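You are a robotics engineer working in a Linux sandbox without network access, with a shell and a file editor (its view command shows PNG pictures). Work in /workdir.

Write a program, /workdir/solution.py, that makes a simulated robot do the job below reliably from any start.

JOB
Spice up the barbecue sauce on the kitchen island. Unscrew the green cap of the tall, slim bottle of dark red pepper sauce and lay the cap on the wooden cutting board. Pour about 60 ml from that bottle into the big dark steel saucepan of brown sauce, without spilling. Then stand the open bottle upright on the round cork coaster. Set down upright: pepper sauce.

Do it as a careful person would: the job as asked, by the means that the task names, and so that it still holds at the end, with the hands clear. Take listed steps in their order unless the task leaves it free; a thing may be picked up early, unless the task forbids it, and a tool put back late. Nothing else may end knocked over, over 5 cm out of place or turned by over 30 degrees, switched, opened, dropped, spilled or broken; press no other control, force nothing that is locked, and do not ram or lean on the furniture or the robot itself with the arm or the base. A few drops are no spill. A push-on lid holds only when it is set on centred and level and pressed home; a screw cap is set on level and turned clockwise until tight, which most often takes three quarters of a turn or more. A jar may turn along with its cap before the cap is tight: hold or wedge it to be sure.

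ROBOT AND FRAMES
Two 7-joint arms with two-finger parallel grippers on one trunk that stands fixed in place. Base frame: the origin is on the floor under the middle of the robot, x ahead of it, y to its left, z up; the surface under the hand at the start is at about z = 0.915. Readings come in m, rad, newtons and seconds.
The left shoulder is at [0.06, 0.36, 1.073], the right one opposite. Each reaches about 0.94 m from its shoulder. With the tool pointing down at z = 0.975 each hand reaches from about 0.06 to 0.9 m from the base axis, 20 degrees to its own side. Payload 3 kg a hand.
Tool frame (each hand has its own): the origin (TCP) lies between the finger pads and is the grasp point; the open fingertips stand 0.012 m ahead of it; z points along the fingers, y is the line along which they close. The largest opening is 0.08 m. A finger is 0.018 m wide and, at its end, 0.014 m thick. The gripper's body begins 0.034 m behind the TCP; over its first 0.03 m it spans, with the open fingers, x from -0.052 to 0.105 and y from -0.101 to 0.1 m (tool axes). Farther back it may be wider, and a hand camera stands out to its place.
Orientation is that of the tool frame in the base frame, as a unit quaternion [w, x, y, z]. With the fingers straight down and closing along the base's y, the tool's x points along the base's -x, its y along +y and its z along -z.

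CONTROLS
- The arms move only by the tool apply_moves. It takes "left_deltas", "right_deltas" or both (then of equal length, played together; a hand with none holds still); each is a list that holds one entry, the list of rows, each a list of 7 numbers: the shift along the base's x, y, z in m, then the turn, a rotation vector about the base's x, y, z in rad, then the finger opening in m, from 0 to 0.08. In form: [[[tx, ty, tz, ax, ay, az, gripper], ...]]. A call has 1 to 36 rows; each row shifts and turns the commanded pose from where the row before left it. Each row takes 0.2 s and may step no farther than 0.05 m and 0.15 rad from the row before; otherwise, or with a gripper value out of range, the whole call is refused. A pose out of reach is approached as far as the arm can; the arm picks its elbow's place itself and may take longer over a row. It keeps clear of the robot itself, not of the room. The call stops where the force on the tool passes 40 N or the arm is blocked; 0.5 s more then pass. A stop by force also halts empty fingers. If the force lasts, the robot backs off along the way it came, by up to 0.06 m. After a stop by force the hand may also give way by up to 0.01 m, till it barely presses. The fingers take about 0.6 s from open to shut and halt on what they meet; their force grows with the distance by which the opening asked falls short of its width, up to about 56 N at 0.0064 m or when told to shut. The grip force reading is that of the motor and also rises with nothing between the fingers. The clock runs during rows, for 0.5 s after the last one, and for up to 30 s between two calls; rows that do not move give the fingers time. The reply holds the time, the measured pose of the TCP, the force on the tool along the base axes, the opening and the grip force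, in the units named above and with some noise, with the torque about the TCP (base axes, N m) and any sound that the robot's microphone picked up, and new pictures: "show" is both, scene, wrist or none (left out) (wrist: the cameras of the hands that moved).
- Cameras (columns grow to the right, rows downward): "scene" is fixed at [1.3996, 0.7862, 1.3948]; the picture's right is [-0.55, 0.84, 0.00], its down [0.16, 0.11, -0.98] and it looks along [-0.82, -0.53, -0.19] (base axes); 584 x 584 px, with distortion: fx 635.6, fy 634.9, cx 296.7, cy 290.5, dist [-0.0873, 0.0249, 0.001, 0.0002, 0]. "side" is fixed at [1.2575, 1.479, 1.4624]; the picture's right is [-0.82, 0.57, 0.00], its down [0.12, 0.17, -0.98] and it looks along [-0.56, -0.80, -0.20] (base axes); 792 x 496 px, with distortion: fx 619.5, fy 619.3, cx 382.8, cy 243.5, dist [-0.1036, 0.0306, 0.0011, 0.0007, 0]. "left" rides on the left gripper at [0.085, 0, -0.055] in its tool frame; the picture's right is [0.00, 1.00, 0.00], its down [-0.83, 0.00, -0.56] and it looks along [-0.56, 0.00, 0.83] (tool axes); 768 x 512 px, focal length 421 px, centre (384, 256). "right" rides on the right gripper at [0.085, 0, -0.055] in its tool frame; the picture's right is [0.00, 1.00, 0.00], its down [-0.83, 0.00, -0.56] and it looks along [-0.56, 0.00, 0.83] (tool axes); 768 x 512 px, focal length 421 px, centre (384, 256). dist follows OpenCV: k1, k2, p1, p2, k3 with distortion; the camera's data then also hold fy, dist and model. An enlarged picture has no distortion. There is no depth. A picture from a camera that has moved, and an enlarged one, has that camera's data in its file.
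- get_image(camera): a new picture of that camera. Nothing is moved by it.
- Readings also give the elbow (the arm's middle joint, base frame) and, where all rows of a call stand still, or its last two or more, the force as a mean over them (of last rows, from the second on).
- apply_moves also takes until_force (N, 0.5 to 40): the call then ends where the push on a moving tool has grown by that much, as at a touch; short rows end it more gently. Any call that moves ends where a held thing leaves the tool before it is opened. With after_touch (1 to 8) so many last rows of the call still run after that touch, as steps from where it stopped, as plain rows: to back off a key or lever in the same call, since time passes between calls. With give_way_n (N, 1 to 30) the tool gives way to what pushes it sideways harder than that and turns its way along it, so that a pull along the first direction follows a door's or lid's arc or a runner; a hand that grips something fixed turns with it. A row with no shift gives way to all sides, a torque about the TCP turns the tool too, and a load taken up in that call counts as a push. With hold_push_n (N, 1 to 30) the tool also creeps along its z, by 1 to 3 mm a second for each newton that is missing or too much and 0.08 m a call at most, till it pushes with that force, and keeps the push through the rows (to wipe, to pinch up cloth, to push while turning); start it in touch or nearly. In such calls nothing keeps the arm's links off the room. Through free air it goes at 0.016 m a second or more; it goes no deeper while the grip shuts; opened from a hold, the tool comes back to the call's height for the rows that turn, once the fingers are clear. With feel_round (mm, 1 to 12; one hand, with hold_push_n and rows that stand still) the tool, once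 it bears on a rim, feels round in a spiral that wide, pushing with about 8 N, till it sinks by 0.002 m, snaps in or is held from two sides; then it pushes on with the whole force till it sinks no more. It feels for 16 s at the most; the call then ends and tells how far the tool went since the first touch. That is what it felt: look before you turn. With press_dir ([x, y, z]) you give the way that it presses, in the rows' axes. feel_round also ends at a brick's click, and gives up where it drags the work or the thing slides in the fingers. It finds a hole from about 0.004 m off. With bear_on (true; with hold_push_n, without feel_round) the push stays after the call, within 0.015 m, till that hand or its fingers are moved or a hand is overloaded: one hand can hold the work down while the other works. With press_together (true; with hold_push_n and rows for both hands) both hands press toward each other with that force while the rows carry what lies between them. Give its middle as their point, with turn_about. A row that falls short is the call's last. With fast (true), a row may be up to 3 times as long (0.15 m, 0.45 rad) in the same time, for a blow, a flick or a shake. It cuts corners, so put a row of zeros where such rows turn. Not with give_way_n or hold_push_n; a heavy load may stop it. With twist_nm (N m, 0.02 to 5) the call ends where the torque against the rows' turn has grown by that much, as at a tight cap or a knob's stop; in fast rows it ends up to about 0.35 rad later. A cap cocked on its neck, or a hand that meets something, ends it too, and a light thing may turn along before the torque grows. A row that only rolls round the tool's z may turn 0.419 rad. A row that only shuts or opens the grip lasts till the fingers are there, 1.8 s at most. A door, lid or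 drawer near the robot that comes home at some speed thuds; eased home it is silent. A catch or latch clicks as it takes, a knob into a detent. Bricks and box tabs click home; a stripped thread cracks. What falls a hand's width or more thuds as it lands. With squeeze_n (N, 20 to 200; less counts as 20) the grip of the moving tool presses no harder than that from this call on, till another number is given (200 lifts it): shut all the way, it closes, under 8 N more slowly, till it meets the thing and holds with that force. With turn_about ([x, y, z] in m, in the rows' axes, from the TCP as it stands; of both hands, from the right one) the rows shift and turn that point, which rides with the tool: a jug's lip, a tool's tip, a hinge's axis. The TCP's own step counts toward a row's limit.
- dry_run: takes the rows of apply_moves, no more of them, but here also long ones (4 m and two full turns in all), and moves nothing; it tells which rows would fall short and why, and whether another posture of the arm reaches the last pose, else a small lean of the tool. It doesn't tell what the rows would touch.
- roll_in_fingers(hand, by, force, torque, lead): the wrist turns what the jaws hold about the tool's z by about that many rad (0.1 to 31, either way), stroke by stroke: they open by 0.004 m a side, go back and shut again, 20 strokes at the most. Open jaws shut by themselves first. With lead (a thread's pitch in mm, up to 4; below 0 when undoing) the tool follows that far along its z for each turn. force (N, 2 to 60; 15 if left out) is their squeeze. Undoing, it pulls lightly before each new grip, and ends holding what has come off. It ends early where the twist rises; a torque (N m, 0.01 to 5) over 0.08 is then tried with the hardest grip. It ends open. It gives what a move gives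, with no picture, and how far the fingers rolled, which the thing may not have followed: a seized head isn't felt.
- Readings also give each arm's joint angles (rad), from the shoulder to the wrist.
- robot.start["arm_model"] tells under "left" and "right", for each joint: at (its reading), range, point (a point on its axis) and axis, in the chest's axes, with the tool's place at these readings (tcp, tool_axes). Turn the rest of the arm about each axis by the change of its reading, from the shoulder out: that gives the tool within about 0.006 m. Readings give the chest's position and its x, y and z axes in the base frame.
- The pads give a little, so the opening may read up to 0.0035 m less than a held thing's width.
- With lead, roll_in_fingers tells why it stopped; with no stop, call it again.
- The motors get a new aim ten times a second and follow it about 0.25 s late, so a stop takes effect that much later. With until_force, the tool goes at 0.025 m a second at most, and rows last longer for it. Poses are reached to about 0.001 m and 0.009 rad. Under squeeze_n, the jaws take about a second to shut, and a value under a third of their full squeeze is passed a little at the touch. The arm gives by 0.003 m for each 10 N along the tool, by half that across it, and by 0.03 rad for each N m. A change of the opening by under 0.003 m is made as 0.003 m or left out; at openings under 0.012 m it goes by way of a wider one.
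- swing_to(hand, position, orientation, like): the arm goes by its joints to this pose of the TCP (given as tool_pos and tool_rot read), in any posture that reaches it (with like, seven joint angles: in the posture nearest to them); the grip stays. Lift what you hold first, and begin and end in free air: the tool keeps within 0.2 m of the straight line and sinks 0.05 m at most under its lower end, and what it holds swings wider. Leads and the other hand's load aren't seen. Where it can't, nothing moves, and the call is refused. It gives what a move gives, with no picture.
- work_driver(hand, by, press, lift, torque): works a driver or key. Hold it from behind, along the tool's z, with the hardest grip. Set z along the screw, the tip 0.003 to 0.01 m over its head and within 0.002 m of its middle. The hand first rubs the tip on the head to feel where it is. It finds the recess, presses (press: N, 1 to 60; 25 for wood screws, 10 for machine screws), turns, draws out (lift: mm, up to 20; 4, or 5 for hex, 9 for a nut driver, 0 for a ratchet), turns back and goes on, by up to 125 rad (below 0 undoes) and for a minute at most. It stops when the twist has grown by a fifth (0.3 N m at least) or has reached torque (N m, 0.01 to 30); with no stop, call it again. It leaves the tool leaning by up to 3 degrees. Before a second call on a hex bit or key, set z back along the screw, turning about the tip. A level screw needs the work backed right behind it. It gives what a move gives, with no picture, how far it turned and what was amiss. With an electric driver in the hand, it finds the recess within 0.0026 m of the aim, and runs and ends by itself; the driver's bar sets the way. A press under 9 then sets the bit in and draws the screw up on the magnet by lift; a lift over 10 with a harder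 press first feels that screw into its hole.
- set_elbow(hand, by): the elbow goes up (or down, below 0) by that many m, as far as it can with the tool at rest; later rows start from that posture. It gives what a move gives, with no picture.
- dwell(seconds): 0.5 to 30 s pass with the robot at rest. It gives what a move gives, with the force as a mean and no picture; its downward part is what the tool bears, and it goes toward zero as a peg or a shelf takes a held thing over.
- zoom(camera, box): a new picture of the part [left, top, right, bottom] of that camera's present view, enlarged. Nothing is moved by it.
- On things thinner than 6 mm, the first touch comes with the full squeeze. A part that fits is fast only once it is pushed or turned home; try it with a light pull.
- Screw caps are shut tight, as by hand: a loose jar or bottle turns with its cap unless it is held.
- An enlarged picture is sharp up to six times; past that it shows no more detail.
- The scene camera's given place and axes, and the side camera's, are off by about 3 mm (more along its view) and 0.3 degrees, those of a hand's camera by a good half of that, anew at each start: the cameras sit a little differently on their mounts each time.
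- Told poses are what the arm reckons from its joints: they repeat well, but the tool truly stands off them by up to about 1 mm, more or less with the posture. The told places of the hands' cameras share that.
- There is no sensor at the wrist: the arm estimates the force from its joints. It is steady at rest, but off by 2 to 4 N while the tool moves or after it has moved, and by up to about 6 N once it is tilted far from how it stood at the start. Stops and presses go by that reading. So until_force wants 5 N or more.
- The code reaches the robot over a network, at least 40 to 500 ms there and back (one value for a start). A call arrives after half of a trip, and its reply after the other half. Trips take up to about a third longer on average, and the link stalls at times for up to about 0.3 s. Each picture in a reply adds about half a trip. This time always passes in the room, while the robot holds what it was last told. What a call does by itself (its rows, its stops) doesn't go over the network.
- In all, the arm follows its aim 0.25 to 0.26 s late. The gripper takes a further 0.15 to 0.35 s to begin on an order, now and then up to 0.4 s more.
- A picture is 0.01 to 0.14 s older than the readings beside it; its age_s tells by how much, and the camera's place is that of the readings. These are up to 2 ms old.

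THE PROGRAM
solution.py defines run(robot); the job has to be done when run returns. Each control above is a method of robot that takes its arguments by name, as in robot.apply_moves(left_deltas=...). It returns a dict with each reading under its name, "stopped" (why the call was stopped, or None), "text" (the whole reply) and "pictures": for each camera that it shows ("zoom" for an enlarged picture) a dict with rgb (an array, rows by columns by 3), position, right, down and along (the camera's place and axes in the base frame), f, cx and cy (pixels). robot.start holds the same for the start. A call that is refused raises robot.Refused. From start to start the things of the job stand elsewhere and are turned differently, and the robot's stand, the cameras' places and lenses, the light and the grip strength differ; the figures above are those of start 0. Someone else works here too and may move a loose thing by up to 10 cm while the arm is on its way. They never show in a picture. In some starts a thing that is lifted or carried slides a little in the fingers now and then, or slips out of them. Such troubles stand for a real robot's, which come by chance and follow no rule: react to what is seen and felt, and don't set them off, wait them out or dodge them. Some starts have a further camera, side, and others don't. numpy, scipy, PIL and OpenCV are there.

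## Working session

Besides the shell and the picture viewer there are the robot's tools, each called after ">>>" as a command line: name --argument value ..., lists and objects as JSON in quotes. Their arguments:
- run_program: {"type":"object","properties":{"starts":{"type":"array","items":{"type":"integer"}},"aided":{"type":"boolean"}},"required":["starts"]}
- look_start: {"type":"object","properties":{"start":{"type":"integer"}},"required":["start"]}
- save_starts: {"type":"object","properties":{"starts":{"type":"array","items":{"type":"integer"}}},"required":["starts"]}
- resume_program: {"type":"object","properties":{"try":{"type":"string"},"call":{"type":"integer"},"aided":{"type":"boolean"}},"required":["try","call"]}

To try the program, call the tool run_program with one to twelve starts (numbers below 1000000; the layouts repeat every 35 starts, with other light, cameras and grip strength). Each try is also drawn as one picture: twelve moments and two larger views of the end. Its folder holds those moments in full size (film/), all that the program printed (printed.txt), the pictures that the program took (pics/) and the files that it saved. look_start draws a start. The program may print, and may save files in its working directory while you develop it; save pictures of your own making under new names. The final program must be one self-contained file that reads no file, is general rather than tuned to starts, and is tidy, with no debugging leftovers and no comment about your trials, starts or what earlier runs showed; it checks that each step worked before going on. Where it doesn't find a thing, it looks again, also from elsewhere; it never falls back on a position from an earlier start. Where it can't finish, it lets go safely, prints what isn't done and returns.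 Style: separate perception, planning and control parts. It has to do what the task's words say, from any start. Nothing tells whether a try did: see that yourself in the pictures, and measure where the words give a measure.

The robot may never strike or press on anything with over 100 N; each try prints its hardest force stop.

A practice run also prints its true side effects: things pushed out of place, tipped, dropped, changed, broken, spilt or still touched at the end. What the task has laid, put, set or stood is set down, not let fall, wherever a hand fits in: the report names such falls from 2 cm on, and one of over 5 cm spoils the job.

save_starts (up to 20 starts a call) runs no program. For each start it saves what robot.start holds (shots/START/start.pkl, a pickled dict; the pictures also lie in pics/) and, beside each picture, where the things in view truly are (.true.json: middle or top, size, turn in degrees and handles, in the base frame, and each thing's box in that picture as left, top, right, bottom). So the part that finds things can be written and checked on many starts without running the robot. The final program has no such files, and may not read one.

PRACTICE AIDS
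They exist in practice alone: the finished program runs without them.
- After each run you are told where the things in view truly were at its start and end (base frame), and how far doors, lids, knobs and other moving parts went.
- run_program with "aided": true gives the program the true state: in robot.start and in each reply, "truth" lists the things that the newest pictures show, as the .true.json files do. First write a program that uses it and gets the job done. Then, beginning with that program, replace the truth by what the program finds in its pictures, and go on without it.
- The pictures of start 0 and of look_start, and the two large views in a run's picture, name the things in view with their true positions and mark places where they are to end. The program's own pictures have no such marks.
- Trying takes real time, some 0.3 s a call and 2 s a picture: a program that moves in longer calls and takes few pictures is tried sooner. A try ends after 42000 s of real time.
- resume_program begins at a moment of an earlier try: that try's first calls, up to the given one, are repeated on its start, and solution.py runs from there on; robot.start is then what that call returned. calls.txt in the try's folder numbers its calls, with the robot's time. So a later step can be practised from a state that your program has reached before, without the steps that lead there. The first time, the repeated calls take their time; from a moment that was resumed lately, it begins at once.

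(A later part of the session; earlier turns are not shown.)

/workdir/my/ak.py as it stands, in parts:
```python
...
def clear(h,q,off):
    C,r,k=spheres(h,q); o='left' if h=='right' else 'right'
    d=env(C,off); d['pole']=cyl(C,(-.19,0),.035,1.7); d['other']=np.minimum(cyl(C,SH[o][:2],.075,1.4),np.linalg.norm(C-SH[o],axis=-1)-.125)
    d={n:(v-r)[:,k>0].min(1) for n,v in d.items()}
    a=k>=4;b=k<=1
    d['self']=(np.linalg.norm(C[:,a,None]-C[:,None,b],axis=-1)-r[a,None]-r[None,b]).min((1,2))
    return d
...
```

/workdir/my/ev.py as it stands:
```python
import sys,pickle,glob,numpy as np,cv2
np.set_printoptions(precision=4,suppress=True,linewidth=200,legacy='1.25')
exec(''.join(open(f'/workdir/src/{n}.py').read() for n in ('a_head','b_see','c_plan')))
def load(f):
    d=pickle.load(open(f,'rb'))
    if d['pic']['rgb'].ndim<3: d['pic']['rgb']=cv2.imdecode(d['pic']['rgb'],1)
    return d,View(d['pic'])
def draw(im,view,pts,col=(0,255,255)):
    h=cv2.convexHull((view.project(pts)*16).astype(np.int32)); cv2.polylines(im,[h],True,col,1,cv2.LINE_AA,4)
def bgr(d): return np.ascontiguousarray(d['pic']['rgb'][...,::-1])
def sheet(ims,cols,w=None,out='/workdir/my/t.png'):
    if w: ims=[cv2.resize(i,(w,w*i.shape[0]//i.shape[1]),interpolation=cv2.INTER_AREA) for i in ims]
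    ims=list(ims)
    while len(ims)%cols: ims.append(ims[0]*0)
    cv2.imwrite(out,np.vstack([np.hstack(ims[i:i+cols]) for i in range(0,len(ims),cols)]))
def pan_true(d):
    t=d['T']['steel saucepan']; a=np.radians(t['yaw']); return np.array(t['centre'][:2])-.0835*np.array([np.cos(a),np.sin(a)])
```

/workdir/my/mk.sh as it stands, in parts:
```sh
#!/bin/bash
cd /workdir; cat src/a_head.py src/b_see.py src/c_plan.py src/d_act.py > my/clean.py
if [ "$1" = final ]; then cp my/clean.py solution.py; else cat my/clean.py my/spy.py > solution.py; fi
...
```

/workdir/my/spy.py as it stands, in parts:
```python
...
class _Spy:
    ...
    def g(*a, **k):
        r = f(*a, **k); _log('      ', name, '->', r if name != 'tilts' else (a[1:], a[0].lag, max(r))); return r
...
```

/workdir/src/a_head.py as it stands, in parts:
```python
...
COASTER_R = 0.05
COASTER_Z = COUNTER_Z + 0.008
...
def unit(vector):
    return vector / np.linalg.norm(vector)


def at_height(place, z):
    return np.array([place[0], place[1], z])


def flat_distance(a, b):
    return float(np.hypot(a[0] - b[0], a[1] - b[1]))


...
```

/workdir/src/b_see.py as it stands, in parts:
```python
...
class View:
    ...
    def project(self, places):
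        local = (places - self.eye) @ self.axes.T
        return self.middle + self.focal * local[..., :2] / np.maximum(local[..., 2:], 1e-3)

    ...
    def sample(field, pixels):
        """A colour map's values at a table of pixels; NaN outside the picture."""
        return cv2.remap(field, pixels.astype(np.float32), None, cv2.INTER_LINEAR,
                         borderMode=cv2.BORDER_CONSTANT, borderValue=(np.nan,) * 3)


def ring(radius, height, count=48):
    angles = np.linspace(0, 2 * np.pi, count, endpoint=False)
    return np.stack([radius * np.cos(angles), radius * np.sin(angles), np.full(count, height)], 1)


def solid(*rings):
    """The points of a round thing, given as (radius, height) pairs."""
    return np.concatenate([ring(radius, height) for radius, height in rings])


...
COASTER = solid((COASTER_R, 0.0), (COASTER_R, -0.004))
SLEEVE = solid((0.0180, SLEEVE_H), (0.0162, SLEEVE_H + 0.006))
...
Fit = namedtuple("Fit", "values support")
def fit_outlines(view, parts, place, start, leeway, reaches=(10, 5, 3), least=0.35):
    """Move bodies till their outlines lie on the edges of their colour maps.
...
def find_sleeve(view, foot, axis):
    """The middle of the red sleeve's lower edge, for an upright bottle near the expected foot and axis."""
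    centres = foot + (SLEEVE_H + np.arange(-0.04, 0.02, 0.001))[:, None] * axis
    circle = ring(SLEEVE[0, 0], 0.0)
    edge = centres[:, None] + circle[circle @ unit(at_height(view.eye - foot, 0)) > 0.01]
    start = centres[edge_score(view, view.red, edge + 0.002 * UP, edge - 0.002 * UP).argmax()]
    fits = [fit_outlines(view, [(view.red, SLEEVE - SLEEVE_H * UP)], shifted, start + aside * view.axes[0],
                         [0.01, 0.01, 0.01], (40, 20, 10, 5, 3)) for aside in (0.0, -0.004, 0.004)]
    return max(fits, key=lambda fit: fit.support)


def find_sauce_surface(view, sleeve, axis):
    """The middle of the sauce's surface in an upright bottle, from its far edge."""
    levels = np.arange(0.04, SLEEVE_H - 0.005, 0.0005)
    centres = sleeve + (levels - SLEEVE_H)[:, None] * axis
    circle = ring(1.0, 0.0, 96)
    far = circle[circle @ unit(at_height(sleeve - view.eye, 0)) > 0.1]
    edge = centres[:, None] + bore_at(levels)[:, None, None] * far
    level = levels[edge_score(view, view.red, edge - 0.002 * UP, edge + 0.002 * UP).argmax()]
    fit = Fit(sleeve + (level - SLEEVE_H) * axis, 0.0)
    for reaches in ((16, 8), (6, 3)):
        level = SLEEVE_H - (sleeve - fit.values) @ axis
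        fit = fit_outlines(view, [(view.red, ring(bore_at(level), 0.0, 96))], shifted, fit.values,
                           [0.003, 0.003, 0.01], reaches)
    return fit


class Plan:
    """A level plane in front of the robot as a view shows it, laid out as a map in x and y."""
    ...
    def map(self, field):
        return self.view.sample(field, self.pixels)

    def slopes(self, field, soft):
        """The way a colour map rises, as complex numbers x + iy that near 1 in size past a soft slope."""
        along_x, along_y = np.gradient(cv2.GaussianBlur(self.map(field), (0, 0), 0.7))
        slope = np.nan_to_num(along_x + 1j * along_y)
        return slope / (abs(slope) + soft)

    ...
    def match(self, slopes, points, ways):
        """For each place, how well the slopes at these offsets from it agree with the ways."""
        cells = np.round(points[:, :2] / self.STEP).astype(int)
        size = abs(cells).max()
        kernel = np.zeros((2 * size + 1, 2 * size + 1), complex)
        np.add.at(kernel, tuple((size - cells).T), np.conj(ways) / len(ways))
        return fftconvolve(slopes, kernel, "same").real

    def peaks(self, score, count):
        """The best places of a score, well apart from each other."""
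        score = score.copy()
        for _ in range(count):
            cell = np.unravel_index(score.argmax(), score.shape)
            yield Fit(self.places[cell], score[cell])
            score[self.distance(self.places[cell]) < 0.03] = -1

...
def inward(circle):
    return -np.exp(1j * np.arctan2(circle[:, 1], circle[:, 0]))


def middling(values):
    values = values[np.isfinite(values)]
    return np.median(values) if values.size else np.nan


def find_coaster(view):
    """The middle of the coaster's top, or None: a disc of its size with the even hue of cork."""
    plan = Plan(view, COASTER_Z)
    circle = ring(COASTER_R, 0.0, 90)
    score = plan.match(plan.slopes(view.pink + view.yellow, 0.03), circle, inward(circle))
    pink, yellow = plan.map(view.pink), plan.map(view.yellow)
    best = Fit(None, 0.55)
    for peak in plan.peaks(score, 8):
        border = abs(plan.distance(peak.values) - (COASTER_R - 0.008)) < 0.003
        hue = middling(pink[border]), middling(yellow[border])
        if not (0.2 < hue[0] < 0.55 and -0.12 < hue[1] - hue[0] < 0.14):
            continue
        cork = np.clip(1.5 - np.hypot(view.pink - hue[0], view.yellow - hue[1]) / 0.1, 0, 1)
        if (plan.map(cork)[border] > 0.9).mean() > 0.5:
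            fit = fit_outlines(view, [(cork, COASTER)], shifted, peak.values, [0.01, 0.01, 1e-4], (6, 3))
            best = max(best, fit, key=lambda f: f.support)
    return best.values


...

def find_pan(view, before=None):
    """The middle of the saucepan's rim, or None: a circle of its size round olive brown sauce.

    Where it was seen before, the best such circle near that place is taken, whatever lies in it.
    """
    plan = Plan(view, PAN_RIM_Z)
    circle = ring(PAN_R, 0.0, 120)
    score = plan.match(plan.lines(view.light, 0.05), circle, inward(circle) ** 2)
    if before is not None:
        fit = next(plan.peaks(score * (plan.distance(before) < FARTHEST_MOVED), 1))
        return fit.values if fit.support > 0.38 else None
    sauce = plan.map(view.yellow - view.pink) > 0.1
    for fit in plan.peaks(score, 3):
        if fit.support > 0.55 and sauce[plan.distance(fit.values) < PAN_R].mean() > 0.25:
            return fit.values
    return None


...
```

View /workdir/my/t.png

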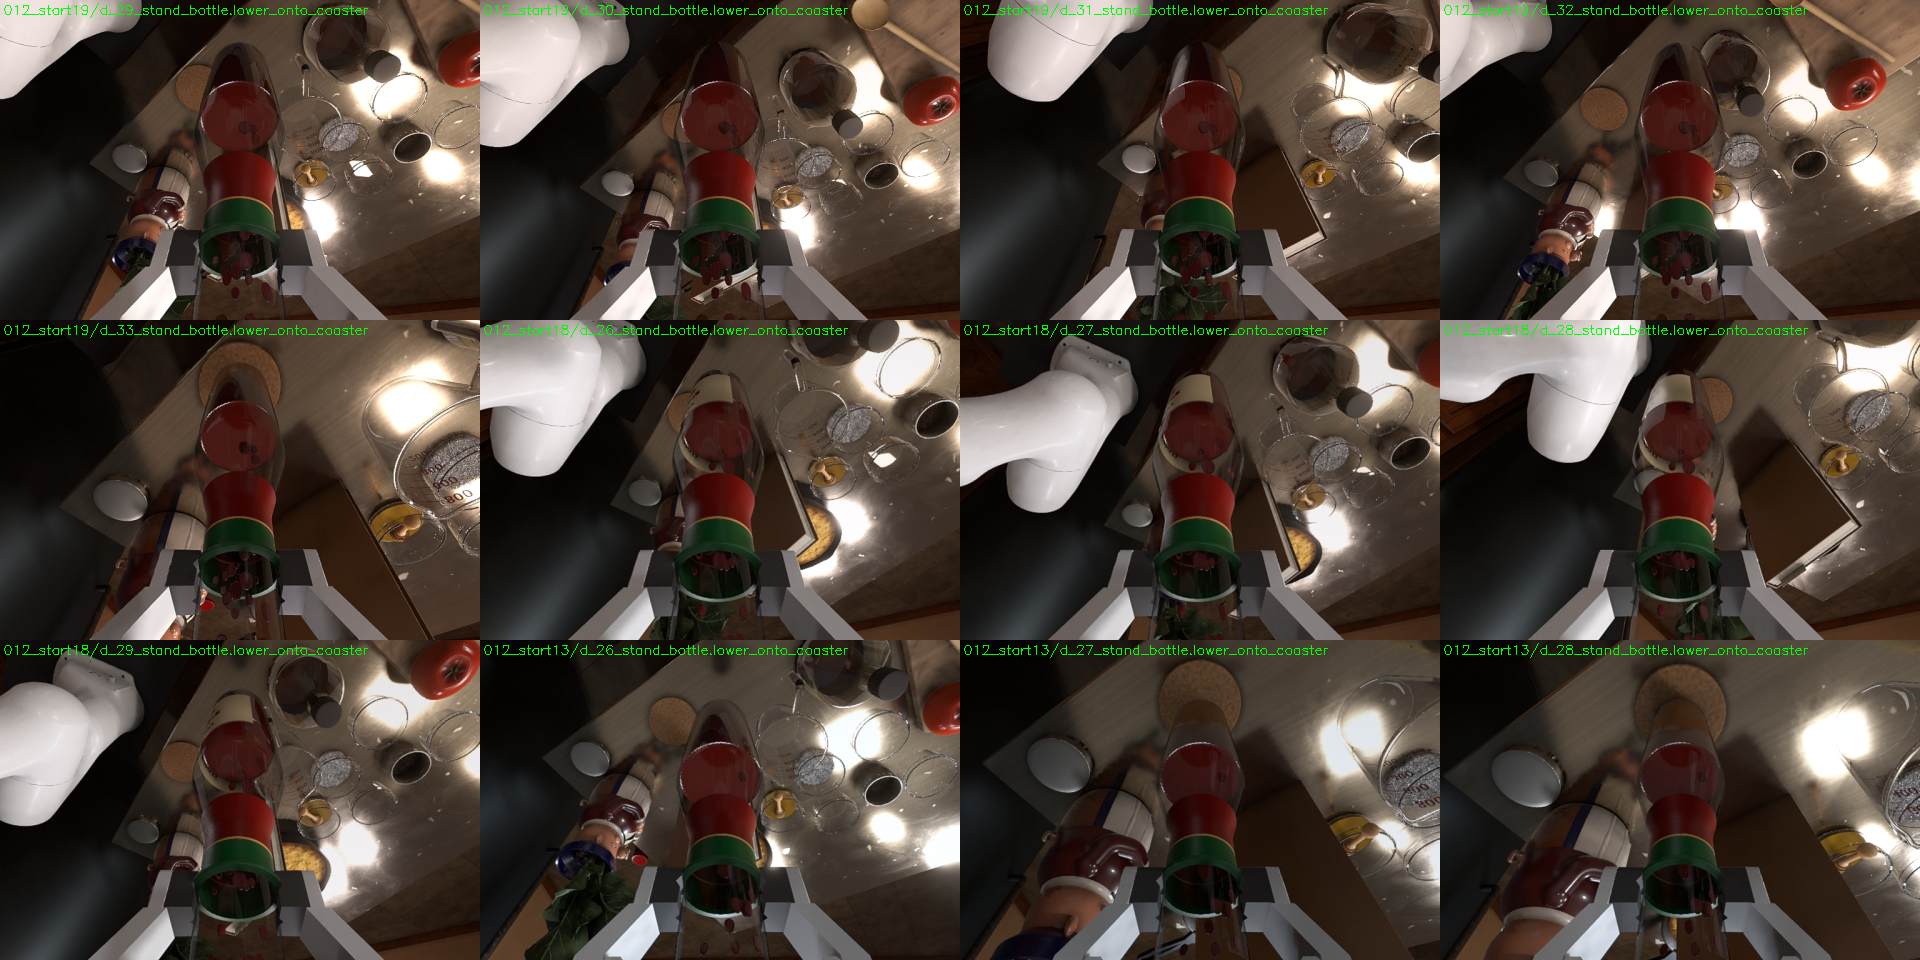

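```bash
cd /workdir && cat > my/t20.py <<'E'
exec(open('/workdir/my/ev.py').read())
rng=np.random.default_rng(0)
for f in sorted(glob.glob('runs/01[12]*/d_*lower_onto*')+glob.glob('runs/011*/d_*stand*')):
    d,v=load(f); p,R=d['pose']['right']
    if p[2]>1.22: continue
    c=at_height(d['T']['cork coaster']['centre'],COASTER_Z)
    out=[]
    for least in (.09,.05):
        fit=fit_outlines(v,[(v.pink+v.yellow,COASTER)],shifted,c+[.003,.002,0],[.01,.01,1e-4],least=least)
        neg=max(fit_outlines(v,[(v.pink+v.yellow,COASTER)],shifted,c+[.07*np.cos(a),.07*np.sin(a),0],[.01,.01,1e-4],least=least).support for a in np.arange(0,6.2,.8))
        out.append('%s %.2f neg %.2f'%(np.round((fit.values-c)[:2]*1e3),fit.support,neg))
    print(f[5:24],'z %.3f'%p[2],*out,'| find',None if (q:=find_coaster(v)) is None else np.round((q-c)[:2]*1e3),sep='  ')
E
python my/t20.py
```

```text
011_start10/d_30_st  z 1.201  [-2. -2.] 0.72 neg 0.48  [-2. -2.] 0.72 neg 0.49  | find  [-2. -2.]
011_start10/d_30_st  z 1.201  [-2. -2.] 0.72 neg 0.48  [-2. -2.] 0.72 neg 0.49  | find  [-2. -2.]
011_start10/d_31_st  z 1.169  [-2. -2.] 0.72 neg 0.40  [-2. -2.] 0.73 neg 0.43  | find  None
011_start10/d_31_st  z 1.169  [-2. -2.] 0.72 neg 0.40  [-2. -2.] 0.73 neg 0.43  | find  None
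011_start10/d_33_st  z 1.200  [-2. -2.] 0.77 neg 0.48  [-2. -2.] 0.78 neg 0.46  | find  [-3. -2.]
011_start10/d_33_st  z 1.200  [-2. -2.] 0.77 neg 0.48  [-2. -2.] 0.78 neg 0.46  | find  [-3. -2.]
011_start10/d_34_st  z 1.169  [-2. -2.] 0.70 neg 0.43  [-2. -2.] 0.71 neg 0.46  | find  None
011_start10/d_34_st  z 1.169  [-2. -2.] 0.70 neg 0.43  [-2. -2.] 0.71 neg 0.46  | find  None
011_start10/d_36_st  z 1.200  [-2. -2.] 0.76 neg 0.40  [-2. -2.] 0.77 neg 0.41  | find  [-2. -2.]
011_start10/d_36_st  z 1.200  [-2. -2.] 0.76 neg 0.40  [-2. -2.] 0.77 neg 0.41  | find  [-2. -2.]
011_start10/d_37_st  z 1.169  [-2. -2.] 0.71 neg 0.41  [-2. -2.] 0.71 neg 0.47  | find  None
011_start10/d_37_st  z 1.169  [-2. -2.] 0.71 neg 0.41  [-2. -2.] 0.71 neg 0.47  | find  None
011_start10/d_39_st  z 1.200  [-2. -2.] 0.76 neg 0.43  [-2. -2.] 0.76 neg 0.44  | find  [-3. -2.]
011_start10/d_39_st  z 1.200  [-2. -2.] 0.76 neg 0.43  [-2. -2.] 0.76 neg 0.44  | find  [-3. -2.]
011_start10/d_40_st  z 1.168  [-2. -2.] 0.68 neg 0.39  [-2. -2.] 0.71 neg 0.42  | find  None
011_start10/d_40_st  z 1.168  [-2. -2.] 0.68 neg 0.39  [-2. -2.] 0.71 neg 0.42  | find  None
011_start10/d_42_st  z 1.200  [-2. -2.] 0.77 neg 0.41  [-2. -2.] 0.78 neg 0.50  | find  [-2. -2.]
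011_start10/d_42_st  z 1.200  [-2. -2.] 0.77 neg 0.41  [-2. -2.] 0.78 neg 0.50  | find  [-2. -2.]
011_start10/d_43_st  z 1.167  [-2. -2.] 0.71 neg 0.44  [-2. -2.] 0.72 neg 0.44  | find  None
011_start10/d_43_st  z 1.167  [-2. -2.] 0.71 neg 0.44  [-2. -2.] 0.72 neg 0.44  | find  None
011_start12/d_31_st  z 1.201  [-0.  2.] 0.69 neg 0.17  [-0.  2.] 0.74 neg 0.30  | find  None
011_start12/d_31_st  z 1.201  [-0.  2.] 0.69 neg 0.17  [-0.  2.] 0.74 neg 0.30  | find  None
011_start12/d_32_st  z 1.169  [-0.  2.] 0.73 neg 0.23  [-0.  2.] 0.73 neg 0.28  | find  [-0.  3.]
011_start12/d_32_st  z 1.169  [-0.  2.] 0.73 neg 0.23  [-0.  2.] 0.73 neg 0.28  | find  [-0.  3.]
011_start9/d_42_sta  z 1.201  [-1.  0.] 0.73 neg 0.53  [-1.  0.] 0.76 neg 0.58  | find  None
011_start9/d_42_sta  z 1.201  [-1.  0.] 0.73 neg 0.53  [-1.  0.] 0.76 neg 0.58  | find  None
011_start9/d_43_sta  z 1.168  [-2.  0.] 0.63 neg 0.37  [-2.  0.] 0.67 neg 0.39  | find  [-3.  1.]
011_start9/d_43_sta  z 1.168  [-2.  0.] 0.63 neg 0.37  [-2.  0.] 0.67 neg 0.39  | find  [-3.  1.]
012_start13/d_27_st  z 1.190  [-1.  2.] 0.67 neg 0.11  [-1.  2.] 0.67 neg 0.21  | find  None
012_start13/d_28_st  z 1.154  [-1.  2.] 0.71 neg 0.30  [-1.  2.] 0.72 neg 0.34  | find  [-1.  2.]
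012_start14/d_30_st  z 1.191  [-0. -1.] 0.66 neg 0.29  [-0. -1.] 0.72 neg 0.49  | find  [-1. -1.]
012_start14/d_31_st  z 1.153  [-0. -1.] 0.70 neg 0.57  [-0. -1.] 0.70 neg 0.60  | find  [-1. -1.]
012_start15/d_30_st  z 1.190  [-1.  1.] 0.66 neg 0.50  [-1.  1.] 0.64 neg 0.56  | find  [-1.  1.]
012_start15/d_31_st  z 1.150  [-1.  1.] 0.72 neg 0.37  [-1.  1.] 0.76 neg 0.44  | find  [-1.  1.]
012_start19/d_33_st  z 1.190  [-1.  0.] 0.48 neg 0.71  [-1.  0.] 0.50 neg 0.72  | find  None
012_start19/d_38_st  z 1.190  [-2.  0.] 0.42 neg 0.86  [-2.  0.] 0.44 neg 0.86  | find  None
012_start19/d_43_st  z 1.190  [-1.  0.] 0.46 neg 0.81  [-1.  0.] 0.47 neg 0.84  | find  None
012_start19/d_48_st  z 1.190  [-2. -0.] 0.46 neg 0.87  [-1. -0.] 0.46 neg 0.87  | find  None
012_start19/d_53_st  z 1.190  [-1.  0.] 0.44 neg 0.79  [-1.  0.] 0.41 neg 0.78  | find  None
012_start20/d_30_st  z 1.191  [-1.  1.] 0.73 neg 0.18  [-1.  1.] 0.76 neg 0.23  | find  [-1.  1.]
012_start20/d_31_st  z 1.151  [-2.  1.] 0.68 neg 0.19  [-2.  1.] 0.69 neg 0.23  | find  [-2.  1.]
012_start21/d_32_st  z 1.191  [-2.  0.] 0.71 neg 0.46  [-2.  0.] 0.74 neg 0.48  | find  [-2.  0.]
012_start21/d_33_st  z 1.151  [-2.  0.] 0.64 neg 0.36  [-2.  0.] 0.67 neg 0.42  | find  None
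012_start8/d_27_sta  z 1.191  [4. 1.] 0.73 neg 0.21  [4. 1.] 0.76 neg 0.21  | find  [3. 1.]
012_start8/d_28_sta  z 1.153  [3. 1.] 0.76 neg 0.28  [3. 1.] 0.81 neg 0.31  | find  [3. 1.]
```

```bash
cd /workdir && cat > my/t20.py <<'E'
exec(open('/workdir/my/ev.py').read())
from multiprocessing import Pool
def one(f):
    d,v=load(f); p,R=d['pose']['right']
    if p[2]>1.22: return
    c=at_height(d['T']['cork coaster']['centre'],COASTER_Z)
    fit=fit_outlines(v,[(v.pink+v.yellow,COASTER)],shifted,c+[.003,.002,0],[.01,.01,1e-4],least=.09)
    negs=[]
    for r in (.03,.05,.08,.1):
      for a in np.arange(0,6.2,.8):
        s=c+[r*np.cos(a),r*np.sin(a),0]; g=fit_outlines(v,[(v.pink+v.yellow,COASTER)],shifted,s,[.01,.01,1e-4],least=.09)
        if flat_distance(g.values,s)<.015: negs.append((round(g.support,2),r))
    return '%s z %.3f %.2f %s'%(f[5:24],p[2],fit.support,sorted(negs)[::-1][:4])
fs=sorted(set(glob.glob('runs/01[12]*/d_*lower_onto*')+glob.glob('runs/011*/d_*stand*')))
with Pool(8) as P: print('\n'.join(o for o in P.map(one,fs) if o))
d,v=load(glob.glob('runs/012_start19/d_33*')[0]); c=at_height(d['T']['cork coaster']['centre'],COASTER_Z)
im=bgr(d); g=cv2.cvtColor(np.clip((v.pink+v.yellow)*200,0,255).astype(np.uint8),cv2.COLOR_GRAY2BGR); draw(im,v,c+COASTER)
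sheet([cv2.resize(i[:200,234:534],None,fx=2,fy=2) for i in (im,g)],2)
E
python my/t20.py
```

```text
011_start10/d_30_st z 1.201 0.72 [(0.44, 0.08), (0.33, 0.1), (0.21, 0.03), (0.17, 0.03)]
011_start10/d_31_st z 1.169 0.72 [(0.44, 0.08), (0.39, 0.05), (0.24, 0.03), (0.21, 0.03)]
011_start10/d_33_st z 1.200 0.77 [(0.46, 0.08), (0.38, 0.1), (0.19, 0.03), (0.14, 0.05)]
011_start10/d_34_st z 1.169 0.70 [(0.42, 0.08), (0.36, 0.05), (0.24, 0.03), (0.22, 0.1)]
011_start10/d_36_st z 1.200 0.76 [(0.41, 0.08), (0.39, 0.1), (0.22, 0.03), (0.2, 0.05)]
011_start10/d_37_st z 1.169 0.71 [(0.42, 0.08), (0.37, 0.05), (0.23, 0.03), (0.22, 0.03)]
011_start10/d_39_st z 1.200 0.76 [(0.44, 0.08), (0.37, 0.1), (0.19, 0.03), (0.18, 0.08)]
011_start10/d_40_st z 1.168 0.68 [(0.47, 0.08), (0.37, 0.05), (0.22, 0.03), (0.21, 0.1)]
011_start10/d_42_st z 1.200 0.77 [(0.49, 0.08), (0.38, 0.1), (0.21, 0.03), (0.17, 0.08)]
011_start10/d_43_st z 1.167 0.71 [(0.41, 0.08), (0.31, 0.05), (0.23, 0.03), (0.2, 0.08)]
011_start12/d_31_st z 1.201 0.69 [(0.31, 0.1), (0.22, 0.03), (0.21, 0.05), (0.2, 0.05)]
011_start12/d_32_st z 1.169 0.73 [(0.23, 0.1), (0.22, 0.08), (0.2, 0.03), (0.19, 0.03)]
011_start9/d_42_sta z 1.201 0.73 [(0.54, 0.08), (0.34, 0.1), (0.17, 0.1), (0.16, 0.03)]
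011_start9/d_43_sta z 1.168 0.63 [(0.42, 0.08), (0.23, 0.1), (0.23, 0.05), (0.19, 0.03)]
012_start13/d_27_st z 1.190 0.67 [(0.48, 0.1), (0.22, 0.03), (0.2, 0.08), (0.2, 0.05)]
012_start13/d_28_st z 1.154 0.71 [(0.61, 0.08), (0.29, 0.1), (0.21, 0.05), (0.2, 0.03)]
012_start14/d_30_st z 1.191 0.66 [(0.42, 0.1), (0.26, 0.08), (0.22, 0.03), (0.21, 0.03)]
012_start14/d_31_st z 1.153 0.70 [(0.48, 0.05), (0.42, 0.08), (0.29, 0.03), (0.22, 0.05)]
012_start15/d_30_st z 1.190 0.66 [(0.51, 0.08), (0.41, 0.1), (0.2, 0.03), (0.19, 0.1)]
012_start15/d_31_st z 1.150 0.72 [(0.37, 0.08), (0.29, 0.1), (0.27, 0.05), (0.24, 0.1)]
012_start19/d_33_st z 1.190 0.48 [(0.8, 0.05), (0.72, 0.08), (0.29, 0.1), (0.28, 0.03)]
012_start19/d_38_st z 1.190 0.42 [(0.83, 0.08), (0.81, 0.05), (0.26, 0.03), (0.22, 0.05)]
012_start19/d_43_st z 1.190 0.46 [(0.8, 0.08), (0.23, 0.05), (0.21, 0.03), (0.2, 0.1)]
012_start19/d_48_st z 1.190 0.46 [(0.83, 0.05), (0.37, 0.08), (0.23, 0.03), (0.2, 0.1)]
012_start19/d_53_st z 1.190 0.44 [(0.81, 0.05), (0.18, 0.03), (0.17, 0.1), (0.16, 0.05)]
012_start20/d_30_st z 1.191 0.73 [(0.19, 0.08), (0.19, 0.03), (0.18, 0.1), (0.17, 0.03)]
012_start20/d_31_st z 1.151 0.68 [(0.22, 0.1), (0.22, 0.03), (0.19, 0.05), (0.18, 0.05)]
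012_start21/d_32_st z 1.191 0.71 [(0.52, 0.1), (0.41, 0.08), (0.23, 0.03), (0.19, 0.08)]
012_start21/d_33_st z 1.151 0.64 [(0.32, 0.08), (0.26, 0.1), (0.23, 0.05), (0.17, 0.03)]
012_start8/d_27_sta z 1.191 0.73 [(0.32, 0.1), (0.22, 0.08), (0.19, 0.05), (0.19, 0.05)]
012_start8/d_28_sta z 1.153 0.76 [(0.37, 0.08), (0.19, 0.08), (0.17, 0.03), (0.16, 0.1)]
```

View /workdir/my/t.png

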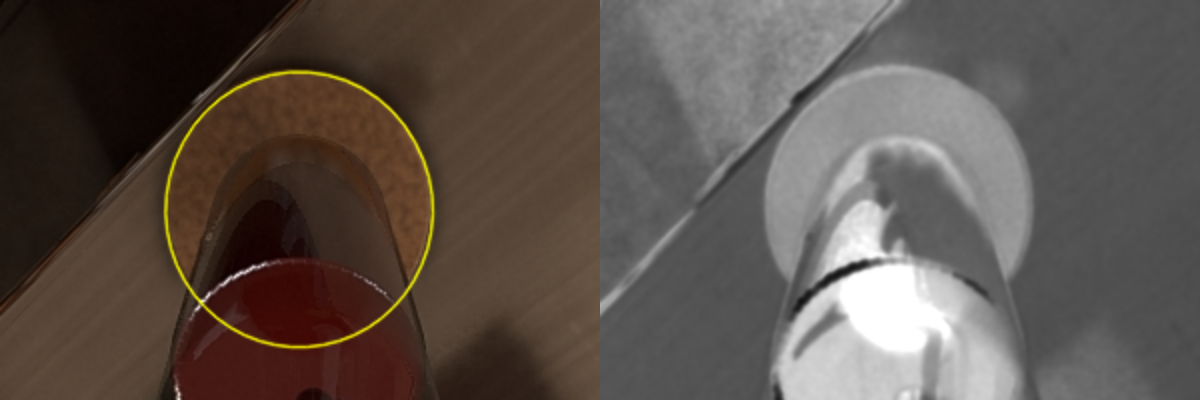

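```bash
cd /workdir && python - <<'E'
s=open('src/b_see.py').read()
a=s.index('def find_coaster(view)'); b=s.index('def find_pan(')
s=s[:a]+'''def fit_coaster(view, start):
    """The coaster's outline fitted from a place round which the border has the even hue of cork."""
    border = view.project(start + ring(COASTER_R - 0.008, 0.0, 90))[None]
    pink, yellow = (middling(view.sample(field, border)) for field in (view.pink, view.yellow))
    cork = np.clip(1.5 - np.hypot(view.pink - pink, view.yellow - yellow) / 0.1, 0, 1)
    if 0.2 < pink < 0.55 and -0.12 < yellow - pink < 0.14 and (view.sample(cork, border) > 0.9).mean() > 0.45:
        return fit_outlines(view, [(cork, COASTER)], shifted, start, [0.01, 0.01, 1e-4], (10, 6, 3))
    return Fit(start, 0.0)


def find_coaster(view):
    """The middle of the coaster's top, or None."""
    plan = Plan(view, COASTER_Z)
    circle = ring(COASTER_R, 0.0, 90)
    score = plan.match(plan.slopes(view.pink + view.yellow, 0.03), circle, inward(circle))
    best = max((fit_coaster(view, peak.values) for peak in plan.peaks(score, 8)), key=lambda fit: fit.support)
    return best.values if best.support > 0.55 else None


def find_coaster_under_bottle(view, before):
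    """The middle of the half hidden coaster if it still lies about where it was seen before, else None."""
    fit = fit_coaster(view, before)
    return fit.values if fit.support > 0.35 and flat_distance(fit.values, before) < 0.015 else None


'''+s[b:]
open('src/b_see.py','w').write(s)
E
cat > my/t20.py <<'E'
exec(open('/workdir/my/ev.py').read())
from multiprocessing import Pool
def one(f):
    d,v=load(f); p,R=d['pose']['right']
    if p[2]>1.22: return
    c=at_height(d['T']['cork coaster']['centre'],COASTER_Z)
    fits=[fit_coaster(v,c+[.006*np.cos(a),.006*np.sin(a),0]) for a in np.arange(0,6.2,1.05)]
    negs=[]
    for r in (.025,.035,.05,.08,.1):
      for a in np.arange(0,6.2,.8):
        s=c+[r*np.cos(a),r*np.sin(a),0]; g=fit_coaster(v,s)
        if flat_distance(g.values,s)<.015 and g.support: negs.append((round(g.support,2),r))
    return '%s z %.3f min %.2f err %.0f %s'%(f[5:24],p[2],min(g.support for g in fits),max(flat_distance(g.values,c) for g in fits)*1e3,sorted(negs)[::-1][:4])
fs=sorted(set(glob.glob('runs/01[12]*/d_*lower_onto*')+glob.glob('runs/011*/d_*stand*')))
with Pool(8) as P: print('\n'.join(o for o in P.map(one,fs) if o))
E
python my/t20.py; cat my/t12.py
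```

```text
011_start10/d_30_st z 1.201 min 0.00 err 6 [(0.15, 0.1), (0.13, 0.1), (0.13, 0.08), (0.09, 0.035)]
011_start10/d_31_st z 1.169 min 0.00 err 6 [(0.15, 0.1), (0.14, 0.08), (0.13, 0.08)]
011_start10/d_33_st z 1.200 min 0.00 err 6 [(0.16, 0.1), (0.16, 0.08), (0.14, 0.1), (0.13, 0.08)]
011_start10/d_34_st z 1.169 min 0.00 err 6 [(0.16, 0.08), (0.14, 0.1), (0.11, 0.08)]
011_start10/d_36_st z 1.200 min 0.00 err 6 [(0.13, 0.1), (0.13, 0.1), (0.1, 0.08), (0.1, 0.05)]
011_start10/d_37_st z 1.169 min 0.00 err 6 [(0.17, 0.08), (0.13, 0.08), (0.12, 0.1)]
011_start10/d_39_st z 1.200 min 0.00 err 6 [(0.14, 0.1), (0.13, 0.08), (0.12, 0.1), (0.1, 0.035)]
011_start10/d_40_st z 1.168 min 0.00 err 6 [(0.16, 0.08), (0.13, 0.08), (0.11, 0.1)]
011_start10/d_42_st z 1.200 min 0.00 err 6 [(0.13, 0.1), (0.12, 0.1), (0.12, 0.08), (0.08, 0.05)]
011_start10/d_43_st z 1.167 min 0.00 err 6 [(0.18, 0.08), (0.13, 0.1), (0.11, 0.08)]
011_start12/d_31_st z 1.201 min 0.00 err 6 [(0.13, 0.025), (0.12, 0.035), (0.09, 0.025)]
011_start12/d_32_st z 1.169 min 0.00 err 6 [(0.13, 0.05), (0.12, 0.035), (0.1, 0.035)]
011_start9/d_42_sta z 1.201 min 0.49 err 2 [(0.12, 0.1), (0.1, 0.035)]
011_start9/d_43_sta z 1.168 min 0.51 err 2 [(0.11, 0.1)]
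012_start13/d_27_st z 1.190 min 0.54 err 2 []
012_start13/d_28_st z 1.154 min 0.57 err 2 []
012_start14/d_30_st z 1.191 min 0.66 err 1 []
012_start14/d_31_st z 1.153 min 0.00 err 6 []
012_start15/d_30_st z 1.190 min 0.58 err 2 []
012_start15/d_31_st z 1.150 min 0.57 err 2 []
012_start19/d_33_st z 1.190 min 0.43 err 1 [(0.13, 0.1), (0.13, 0.08), (0.13, 0.035), (0.09, 0.05)]
012_start19/d_38_st z 1.190 min 0.36 err 2 [(0.17, 0.08), (0.16, 0.1), (0.14, 0.035), (0.11, 0.05)]
012_start19/d_43_st z 1.190 min 0.46 err 1 [(0.17, 0.08), (0.15, 0.035), (0.14, 0.1), (0.11, 0.05)]
012_start19/d_48_st z 1.190 min 0.42 err 1 [(0.17, 0.1), (0.16, 0.08), (0.12, 0.05), (0.12, 0.035)]
012_start19/d_53_st z 1.190 min 0.40 err 1 [(0.17, 0.1), (0.15, 0.05), (0.14, 0.08), (0.13, 0.035)]
012_start20/d_30_st z 1.191 min 0.70 err 2 []
012_start20/d_31_st z 1.151 min 0.63 err 2 []
012_start21/d_32_st z 1.191 min 0.50 err 3 [(0.17, 0.1), (0.1, 0.08), (0.1, 0.035), (0.09, 0.08)]
012_start21/d_33_st z 1.151 min 0.53 err 3 [(0.19, 0.1), (0.16, 0.1), (0.14, 0.1), (0.1, 0.05)]
012_start8/d_27_sta z 1.191 min 0.00 err 6 [(0.12, 0.1), (0.12, 0.1), (0.11, 0.08), (0.1, 0.025)]
012_start8/d_28_sta z 1.153 min 0.00 err 6 [(0.11, 0.08), (0.09, 0.1), (0.09, 0.035)]
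exec(open('/workdir/my/ev.py').read())
rng=np.random.default_rng(0)
_f=fit_outlines; sup=[]
def fit_outlines(*a,**k):
    r=_f(*a,**k); sup.append((r.values,round(float(r.support),2))); return r
def follow(v,near): return _f(v,[(v.pink+v.yellow,COASTER)],shifted,near,[.01,.01,1e-4],(10,5,3),least=.09)
for f in sorted(glob.glob('runs/0*/d_*stand*')+glob.glob('runs/01*/d_*survey*')):
    if 'start10' in f and 33<int(f.split('d_')[1][:2])<43: continue
    d,v=load(f)
    if d['cam']!='right': continue
    c=at_height(d['T']['cork coaster']['centre'],COASTER_Z); sup.clear(); r=find_coaster(v)
    t=[s for p,s in sup if flat_distance(p,c)<.01]; fa=[s for p,s in sup if flat_distance(p,c)>=.01]
    g=follow(v,c+[.004,-.003,0]); bad=[]
    for k in range(12):
        a=rng.uniform(0,7); p=c+rng.uniform(.03,.1)*np.array([np.cos(a),np.sin(a),0]); b=follow(v,p)
        if flat_distance(b.values,p)<.015: bad.append(b.support)
    print(f[5:32],'z %.2f'%d['pose']['right'][0][2],'true',t,'false',fa,'| follow',np.round((g.values-c)[:2]*1e3),'%.2f'%g.support,'bad %.2f'%max(bad+[0]))
```

```bash
cd /workdir && cat > my/t21.py <<'E'
exec(open('/workdir/my/ev.py').read())
for f in sorted(set(glob.glob('runs/01[12]*/d_*lower_onto*')+glob.glob('runs/011*/d_*stand*'))):
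    d,v=load(f); p,R=d['pose']['right']
    if p[2]>1.22 or ('start10' in f and int(f.split('d_')[1][:2])>32): continue
    c=at_height(d['T']['cork coaster']['centre'],COASTER_Z); o=[]
    for half in (-2,-.01):
      rows=[]
      for a in np.arange(0,6.2,1.05):
        st=c+[.006*np.cos(a),.006*np.sin(a),0]; rg=ring(.041,0,90); rg=rg[rg@unit(at_height(v.eye-st,0))>half]
        border=v.project(st+rg)[None]
        pink, yellow = (middling(v.sample(field, border)) for field in (v.pink, v.yellow))
        cork = np.clip(1.5 - np.hypot(v.pink - pink, v.yellow - yellow) / 0.1, 0, 1)
        rows.append([pink,yellow-pink,(v.sample(cork,border)>.9).mean(),fit_outlines(v, [(cork, COASTER)], shifted, st, [0.01, 0.01, 1e-4], (10, 6, 3)).support])
      rows=np.array(rows); o+= [np.round(rows.min(0),2),np.round(rows.max(0)[:2],2)]
    print(f[5:22],*o)
E
python my/t21.py
```

```text
011_start10/d_30_ [ 0.38 -0.03  0.4   0.59] [0.4 0. ] [0.38 0.01 0.77 0.61] [0.4  0.02]
011_start10/d_31_ [ 0.38 -0.04  0.46  0.54] [ 0.42 -0.01] [0.38 0.01 0.73 0.6 ] [0.39 0.01]
011_start12/d_31_ [0.34 0.   0.44 0.56] [0.36 0.02] [0.35 0.02 0.88 0.54] [0.36 0.03]
011_start12/d_32_ [ 0.34 -0.02  0.49  0.51] [ 0.35 -0.  ] [0.34 0.02 0.83 0.57] [0.35 0.02]
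011_start9/d_42_s [ 0.34 -0.02  0.6   0.51] [ 0.34 -0.01] [0.34 0.   0.96 0.56] [0.34 0.01]
011_start9/d_43_s [ 0.33 -0.02  0.61  0.52] [ 0.34 -0.01] [ 0.33 -0.    0.92  0.51] [0.33 0.  ]
012_start13/d_27_ [0.28 0.01 0.64 0.54] [0.29 0.02] [0.29 0.02 1.   0.54] [0.3  0.03]
012_start13/d_28_ [ 0.29 -0.    0.57  0.57] [0.29 0.  ] [0.29 0.01 0.88 0.56] [0.29 0.02]
012_start14/d_30_ [0.28 0.01 0.49 0.64] [0.28 0.03] [0.27 0.03 0.75 0.66] [0.28 0.04]
012_start14/d_31_ [ 0.28 -0.03  0.27  0.57] [0.29 0.01] [0.27 0.02 0.48 0.6 ] [0.28 0.03]
012_start15/d_30_ [ 0.31 -0.    0.58  0.58] [0.32 0.02] [0.31 0.02 0.94 0.58] [0.32 0.03]
012_start15/d_31_ [ 0.32 -0.01  0.58  0.59] [0.32 0.01] [0.31 0.02 0.92 0.64] [0.32 0.03]
012_start19/d_33_ [ 0.38 -0.03  0.58  0.44] [ 0.38 -0.01] [ 0.38 -0.01  0.92  0.47] [ 0.38 -0.  ]
012_start19/d_38_ [ 0.38 -0.03  0.57  0.4 ] [ 0.38 -0.01] [ 0.38 -0.01  0.92  0.41] [0.38 0.  ]
012_start19/d_43_ [ 0.38 -0.03  0.57  0.43] [ 0.38 -0.01] [ 0.37 -0.01  0.9   0.43] [ 0.38 -0.  ]
012_start19/d_48_ [ 0.38 -0.03  0.57  0.42] [ 0.38 -0.02] [ 0.37 -0.01  0.9   0.43] [0.38 0.  ]
012_start19/d_53_ [ 0.37 -0.04  0.56  0.4 ] [ 0.38 -0.02] [ 0.37 -0.01  0.88  0.42] [ 0.38 -0.  ]
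012_start20/d_30_ [0.3  0.02 0.6  0.7 ] [0.31 0.03] [0.3  0.04 0.9  0.7 ] [0.31 0.04]
012_start20/d_31_ [ 0.31 -0.    0.53  0.63] [0.32 0.02] [0.3  0.02 0.9  0.63] [0.31 0.03]
012_start21/d_32_ [ 0.39 -0.    0.6   0.56] [0.39 0.01] [0.39 0.01 0.94 0.57] [0.39 0.02]
012_start21/d_33_ [ 0.39 -0.02  0.5   0.53] [ 0.4 -0. ] [0.38 0.01 0.83 0.51] [0.39 0.01]
012_start8/d_27_s [ 0.37 -0.03  0.58  0.6 ] [ 0.38 -0.02] [ 0.37 -0.02  0.87  0.67] [ 0.38 -0.  ]
012_start8/d_28_s [ 0.38 -0.07  0.49  0.64] [ 0.41 -0.04] [ 0.37 -0.02  0.69  0.63] [ 0.38 -0.01]
```

```bash
cd /workdir && python - <<'E'
s=open('src/b_see.py').read()
s=s.replace('''    """The coaster's outline fitted from a place round which the border has the even hue of cork."""
    border = view.project(start + ring(COASTER_R - 0.008, 0.0, 90))[None]
''','''    """The coaster's outline, fitted from a place if the near border there has the even hue of cork."""
    border = view.project(start + facing(ring(COASTER_R - 0.009, 0.0, 90), view.eye - start, 0.0))[None]
''').replace(".mean() > 0.45:",".mean() > 0.4:").replace("fit.support > 0.35 and flat_distance(fit.values, before)","fit.support > 0.28 and flat_distance(fit.values, before)")
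s=s.replace('''def solid(*rings):''','''def facing(circle, way, least):
    """The points of a level circle that lie farther than a share of its radius along a way."""
    return circle[circle @ unit(at_height(way, 0)) > least * np.hypot(*circle[0, :2])]


def solid(*rings):''')
s=s.replace('''    circle = ring(SLEEVE[0, 0], 0.0)
    edge = centres[:, None] + circle[circle @ unit(at_height(view.eye - foot, 0)) > 0.01]
''','''    edge = centres[:, None] + facing(ring(SLEEVE[0, 0], 0.0), view.eye - foot, 0.55)
''')
s=s.replace('''    circle = ring(1.0, 0.0, 96)
    far = circle[circle @ unit(at_height(sleeve - view.eye, 0)) > 0.1]
''','''    far = facing(ring(1.0, 0.0, 96), sleeve - view.eye, 0.1)
''')
open('src/b_see.py','w').write(s)
E
python my/t20.py | awk '{print $1,$3,$5,$7,$8,$9}' | column -c 200
cat > my/t12.py <<'E'
exec(open('/workdir/my/ev.py').read())
from multiprocessing import Pool
_f=fit_coaster; sup=[]
def fit_coaster(*a):
    r=_f(*a); sup.append((r.values,round(float(r.support),2))); return r
def one(f):
    d,v=load(f)
    if d['cam']!='right' or d['pose']['right'][0][2]<1.25 or 'cork coaster' not in d['T']: return
    c=at_height(d['T']['cork coaster']['centre'],COASTER_Z); sup.clear(); r=find_coaster(v)
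    t=[s for p,s in sup if flat_distance(p,c)<.01]; fa=[s for p,s in sup if flat_distance(p,c)>=.01]
    return f,max(t+[0]),max(fa+[0])
with Pool(8) as P: out=[o for o in P.map(one,sorted(glob.glob('runs/01*/d_*stand*')+glob.glob('runs/01*/d_*survey*')+glob.glob('runs/01*/d_*lay_cap*')+glob.glob('runs/01*/d_05*'))) if o]
print('survey true',sorted(o[1] for o in out if 'survey' in o[0])); print('stand true',sorted(o[1] for o in out if 'stand' in o[0]))
print('false',[(o[0][5:30],o[2]) for o in sorted(out,key=lambda o:-o[2])[:8]])
E
python my/t12.py
```

```text
survey true [0.71, 0.78, 0.8, 0.81, 0.86, 0.91, 0.91, 0.92, 0.93, 0.93, 0.94, 0.94, 0.96, 0.96, 0.97, 0.97, 0.98, 0.98, 0.99, 0.99, 1.0, 1.0, 1.0]
stand true [0, 0, 0, 0, 0, 0, 0, 0, 0, 0, 0.0, 0, 0, 0.0, 0, 0, 0.0, 0, 0, 0.0, 0, 0, 0.0, 0, 0, 0, 0, 0, 0, 0, 0.48, 0.58, 0.63, 0.64, 0.64, 0.64, 0.66, 0.67, 0.67, 0.67, 0.68, 0.68, 0.69, 0.69, 0.69, 0.69, 0.73, 0.74, 0.76, 0.76, 0.77, 0.78, 0.81, 0.81, 0.82, 0.83, 0.84, 0.86, 0.89, 0.97, 0.98]
false [('012_start18/d_05_lift_bot', 0.52), ('012_start20/d_04_survey.p', 0.51), ('012_start14/d_04_survey.p', 0.49), ('012_start18/d_26_stand_bo', 0.49), ('010_start2/d_05_lift_bott', 0.47), ('012_start17/d_04_survey.p', 0.47), ('012_start21/d_29_stand_bo', 0.47), ('011_start11/d_04_survey.p', 0.46)]bash: column: command not found
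```

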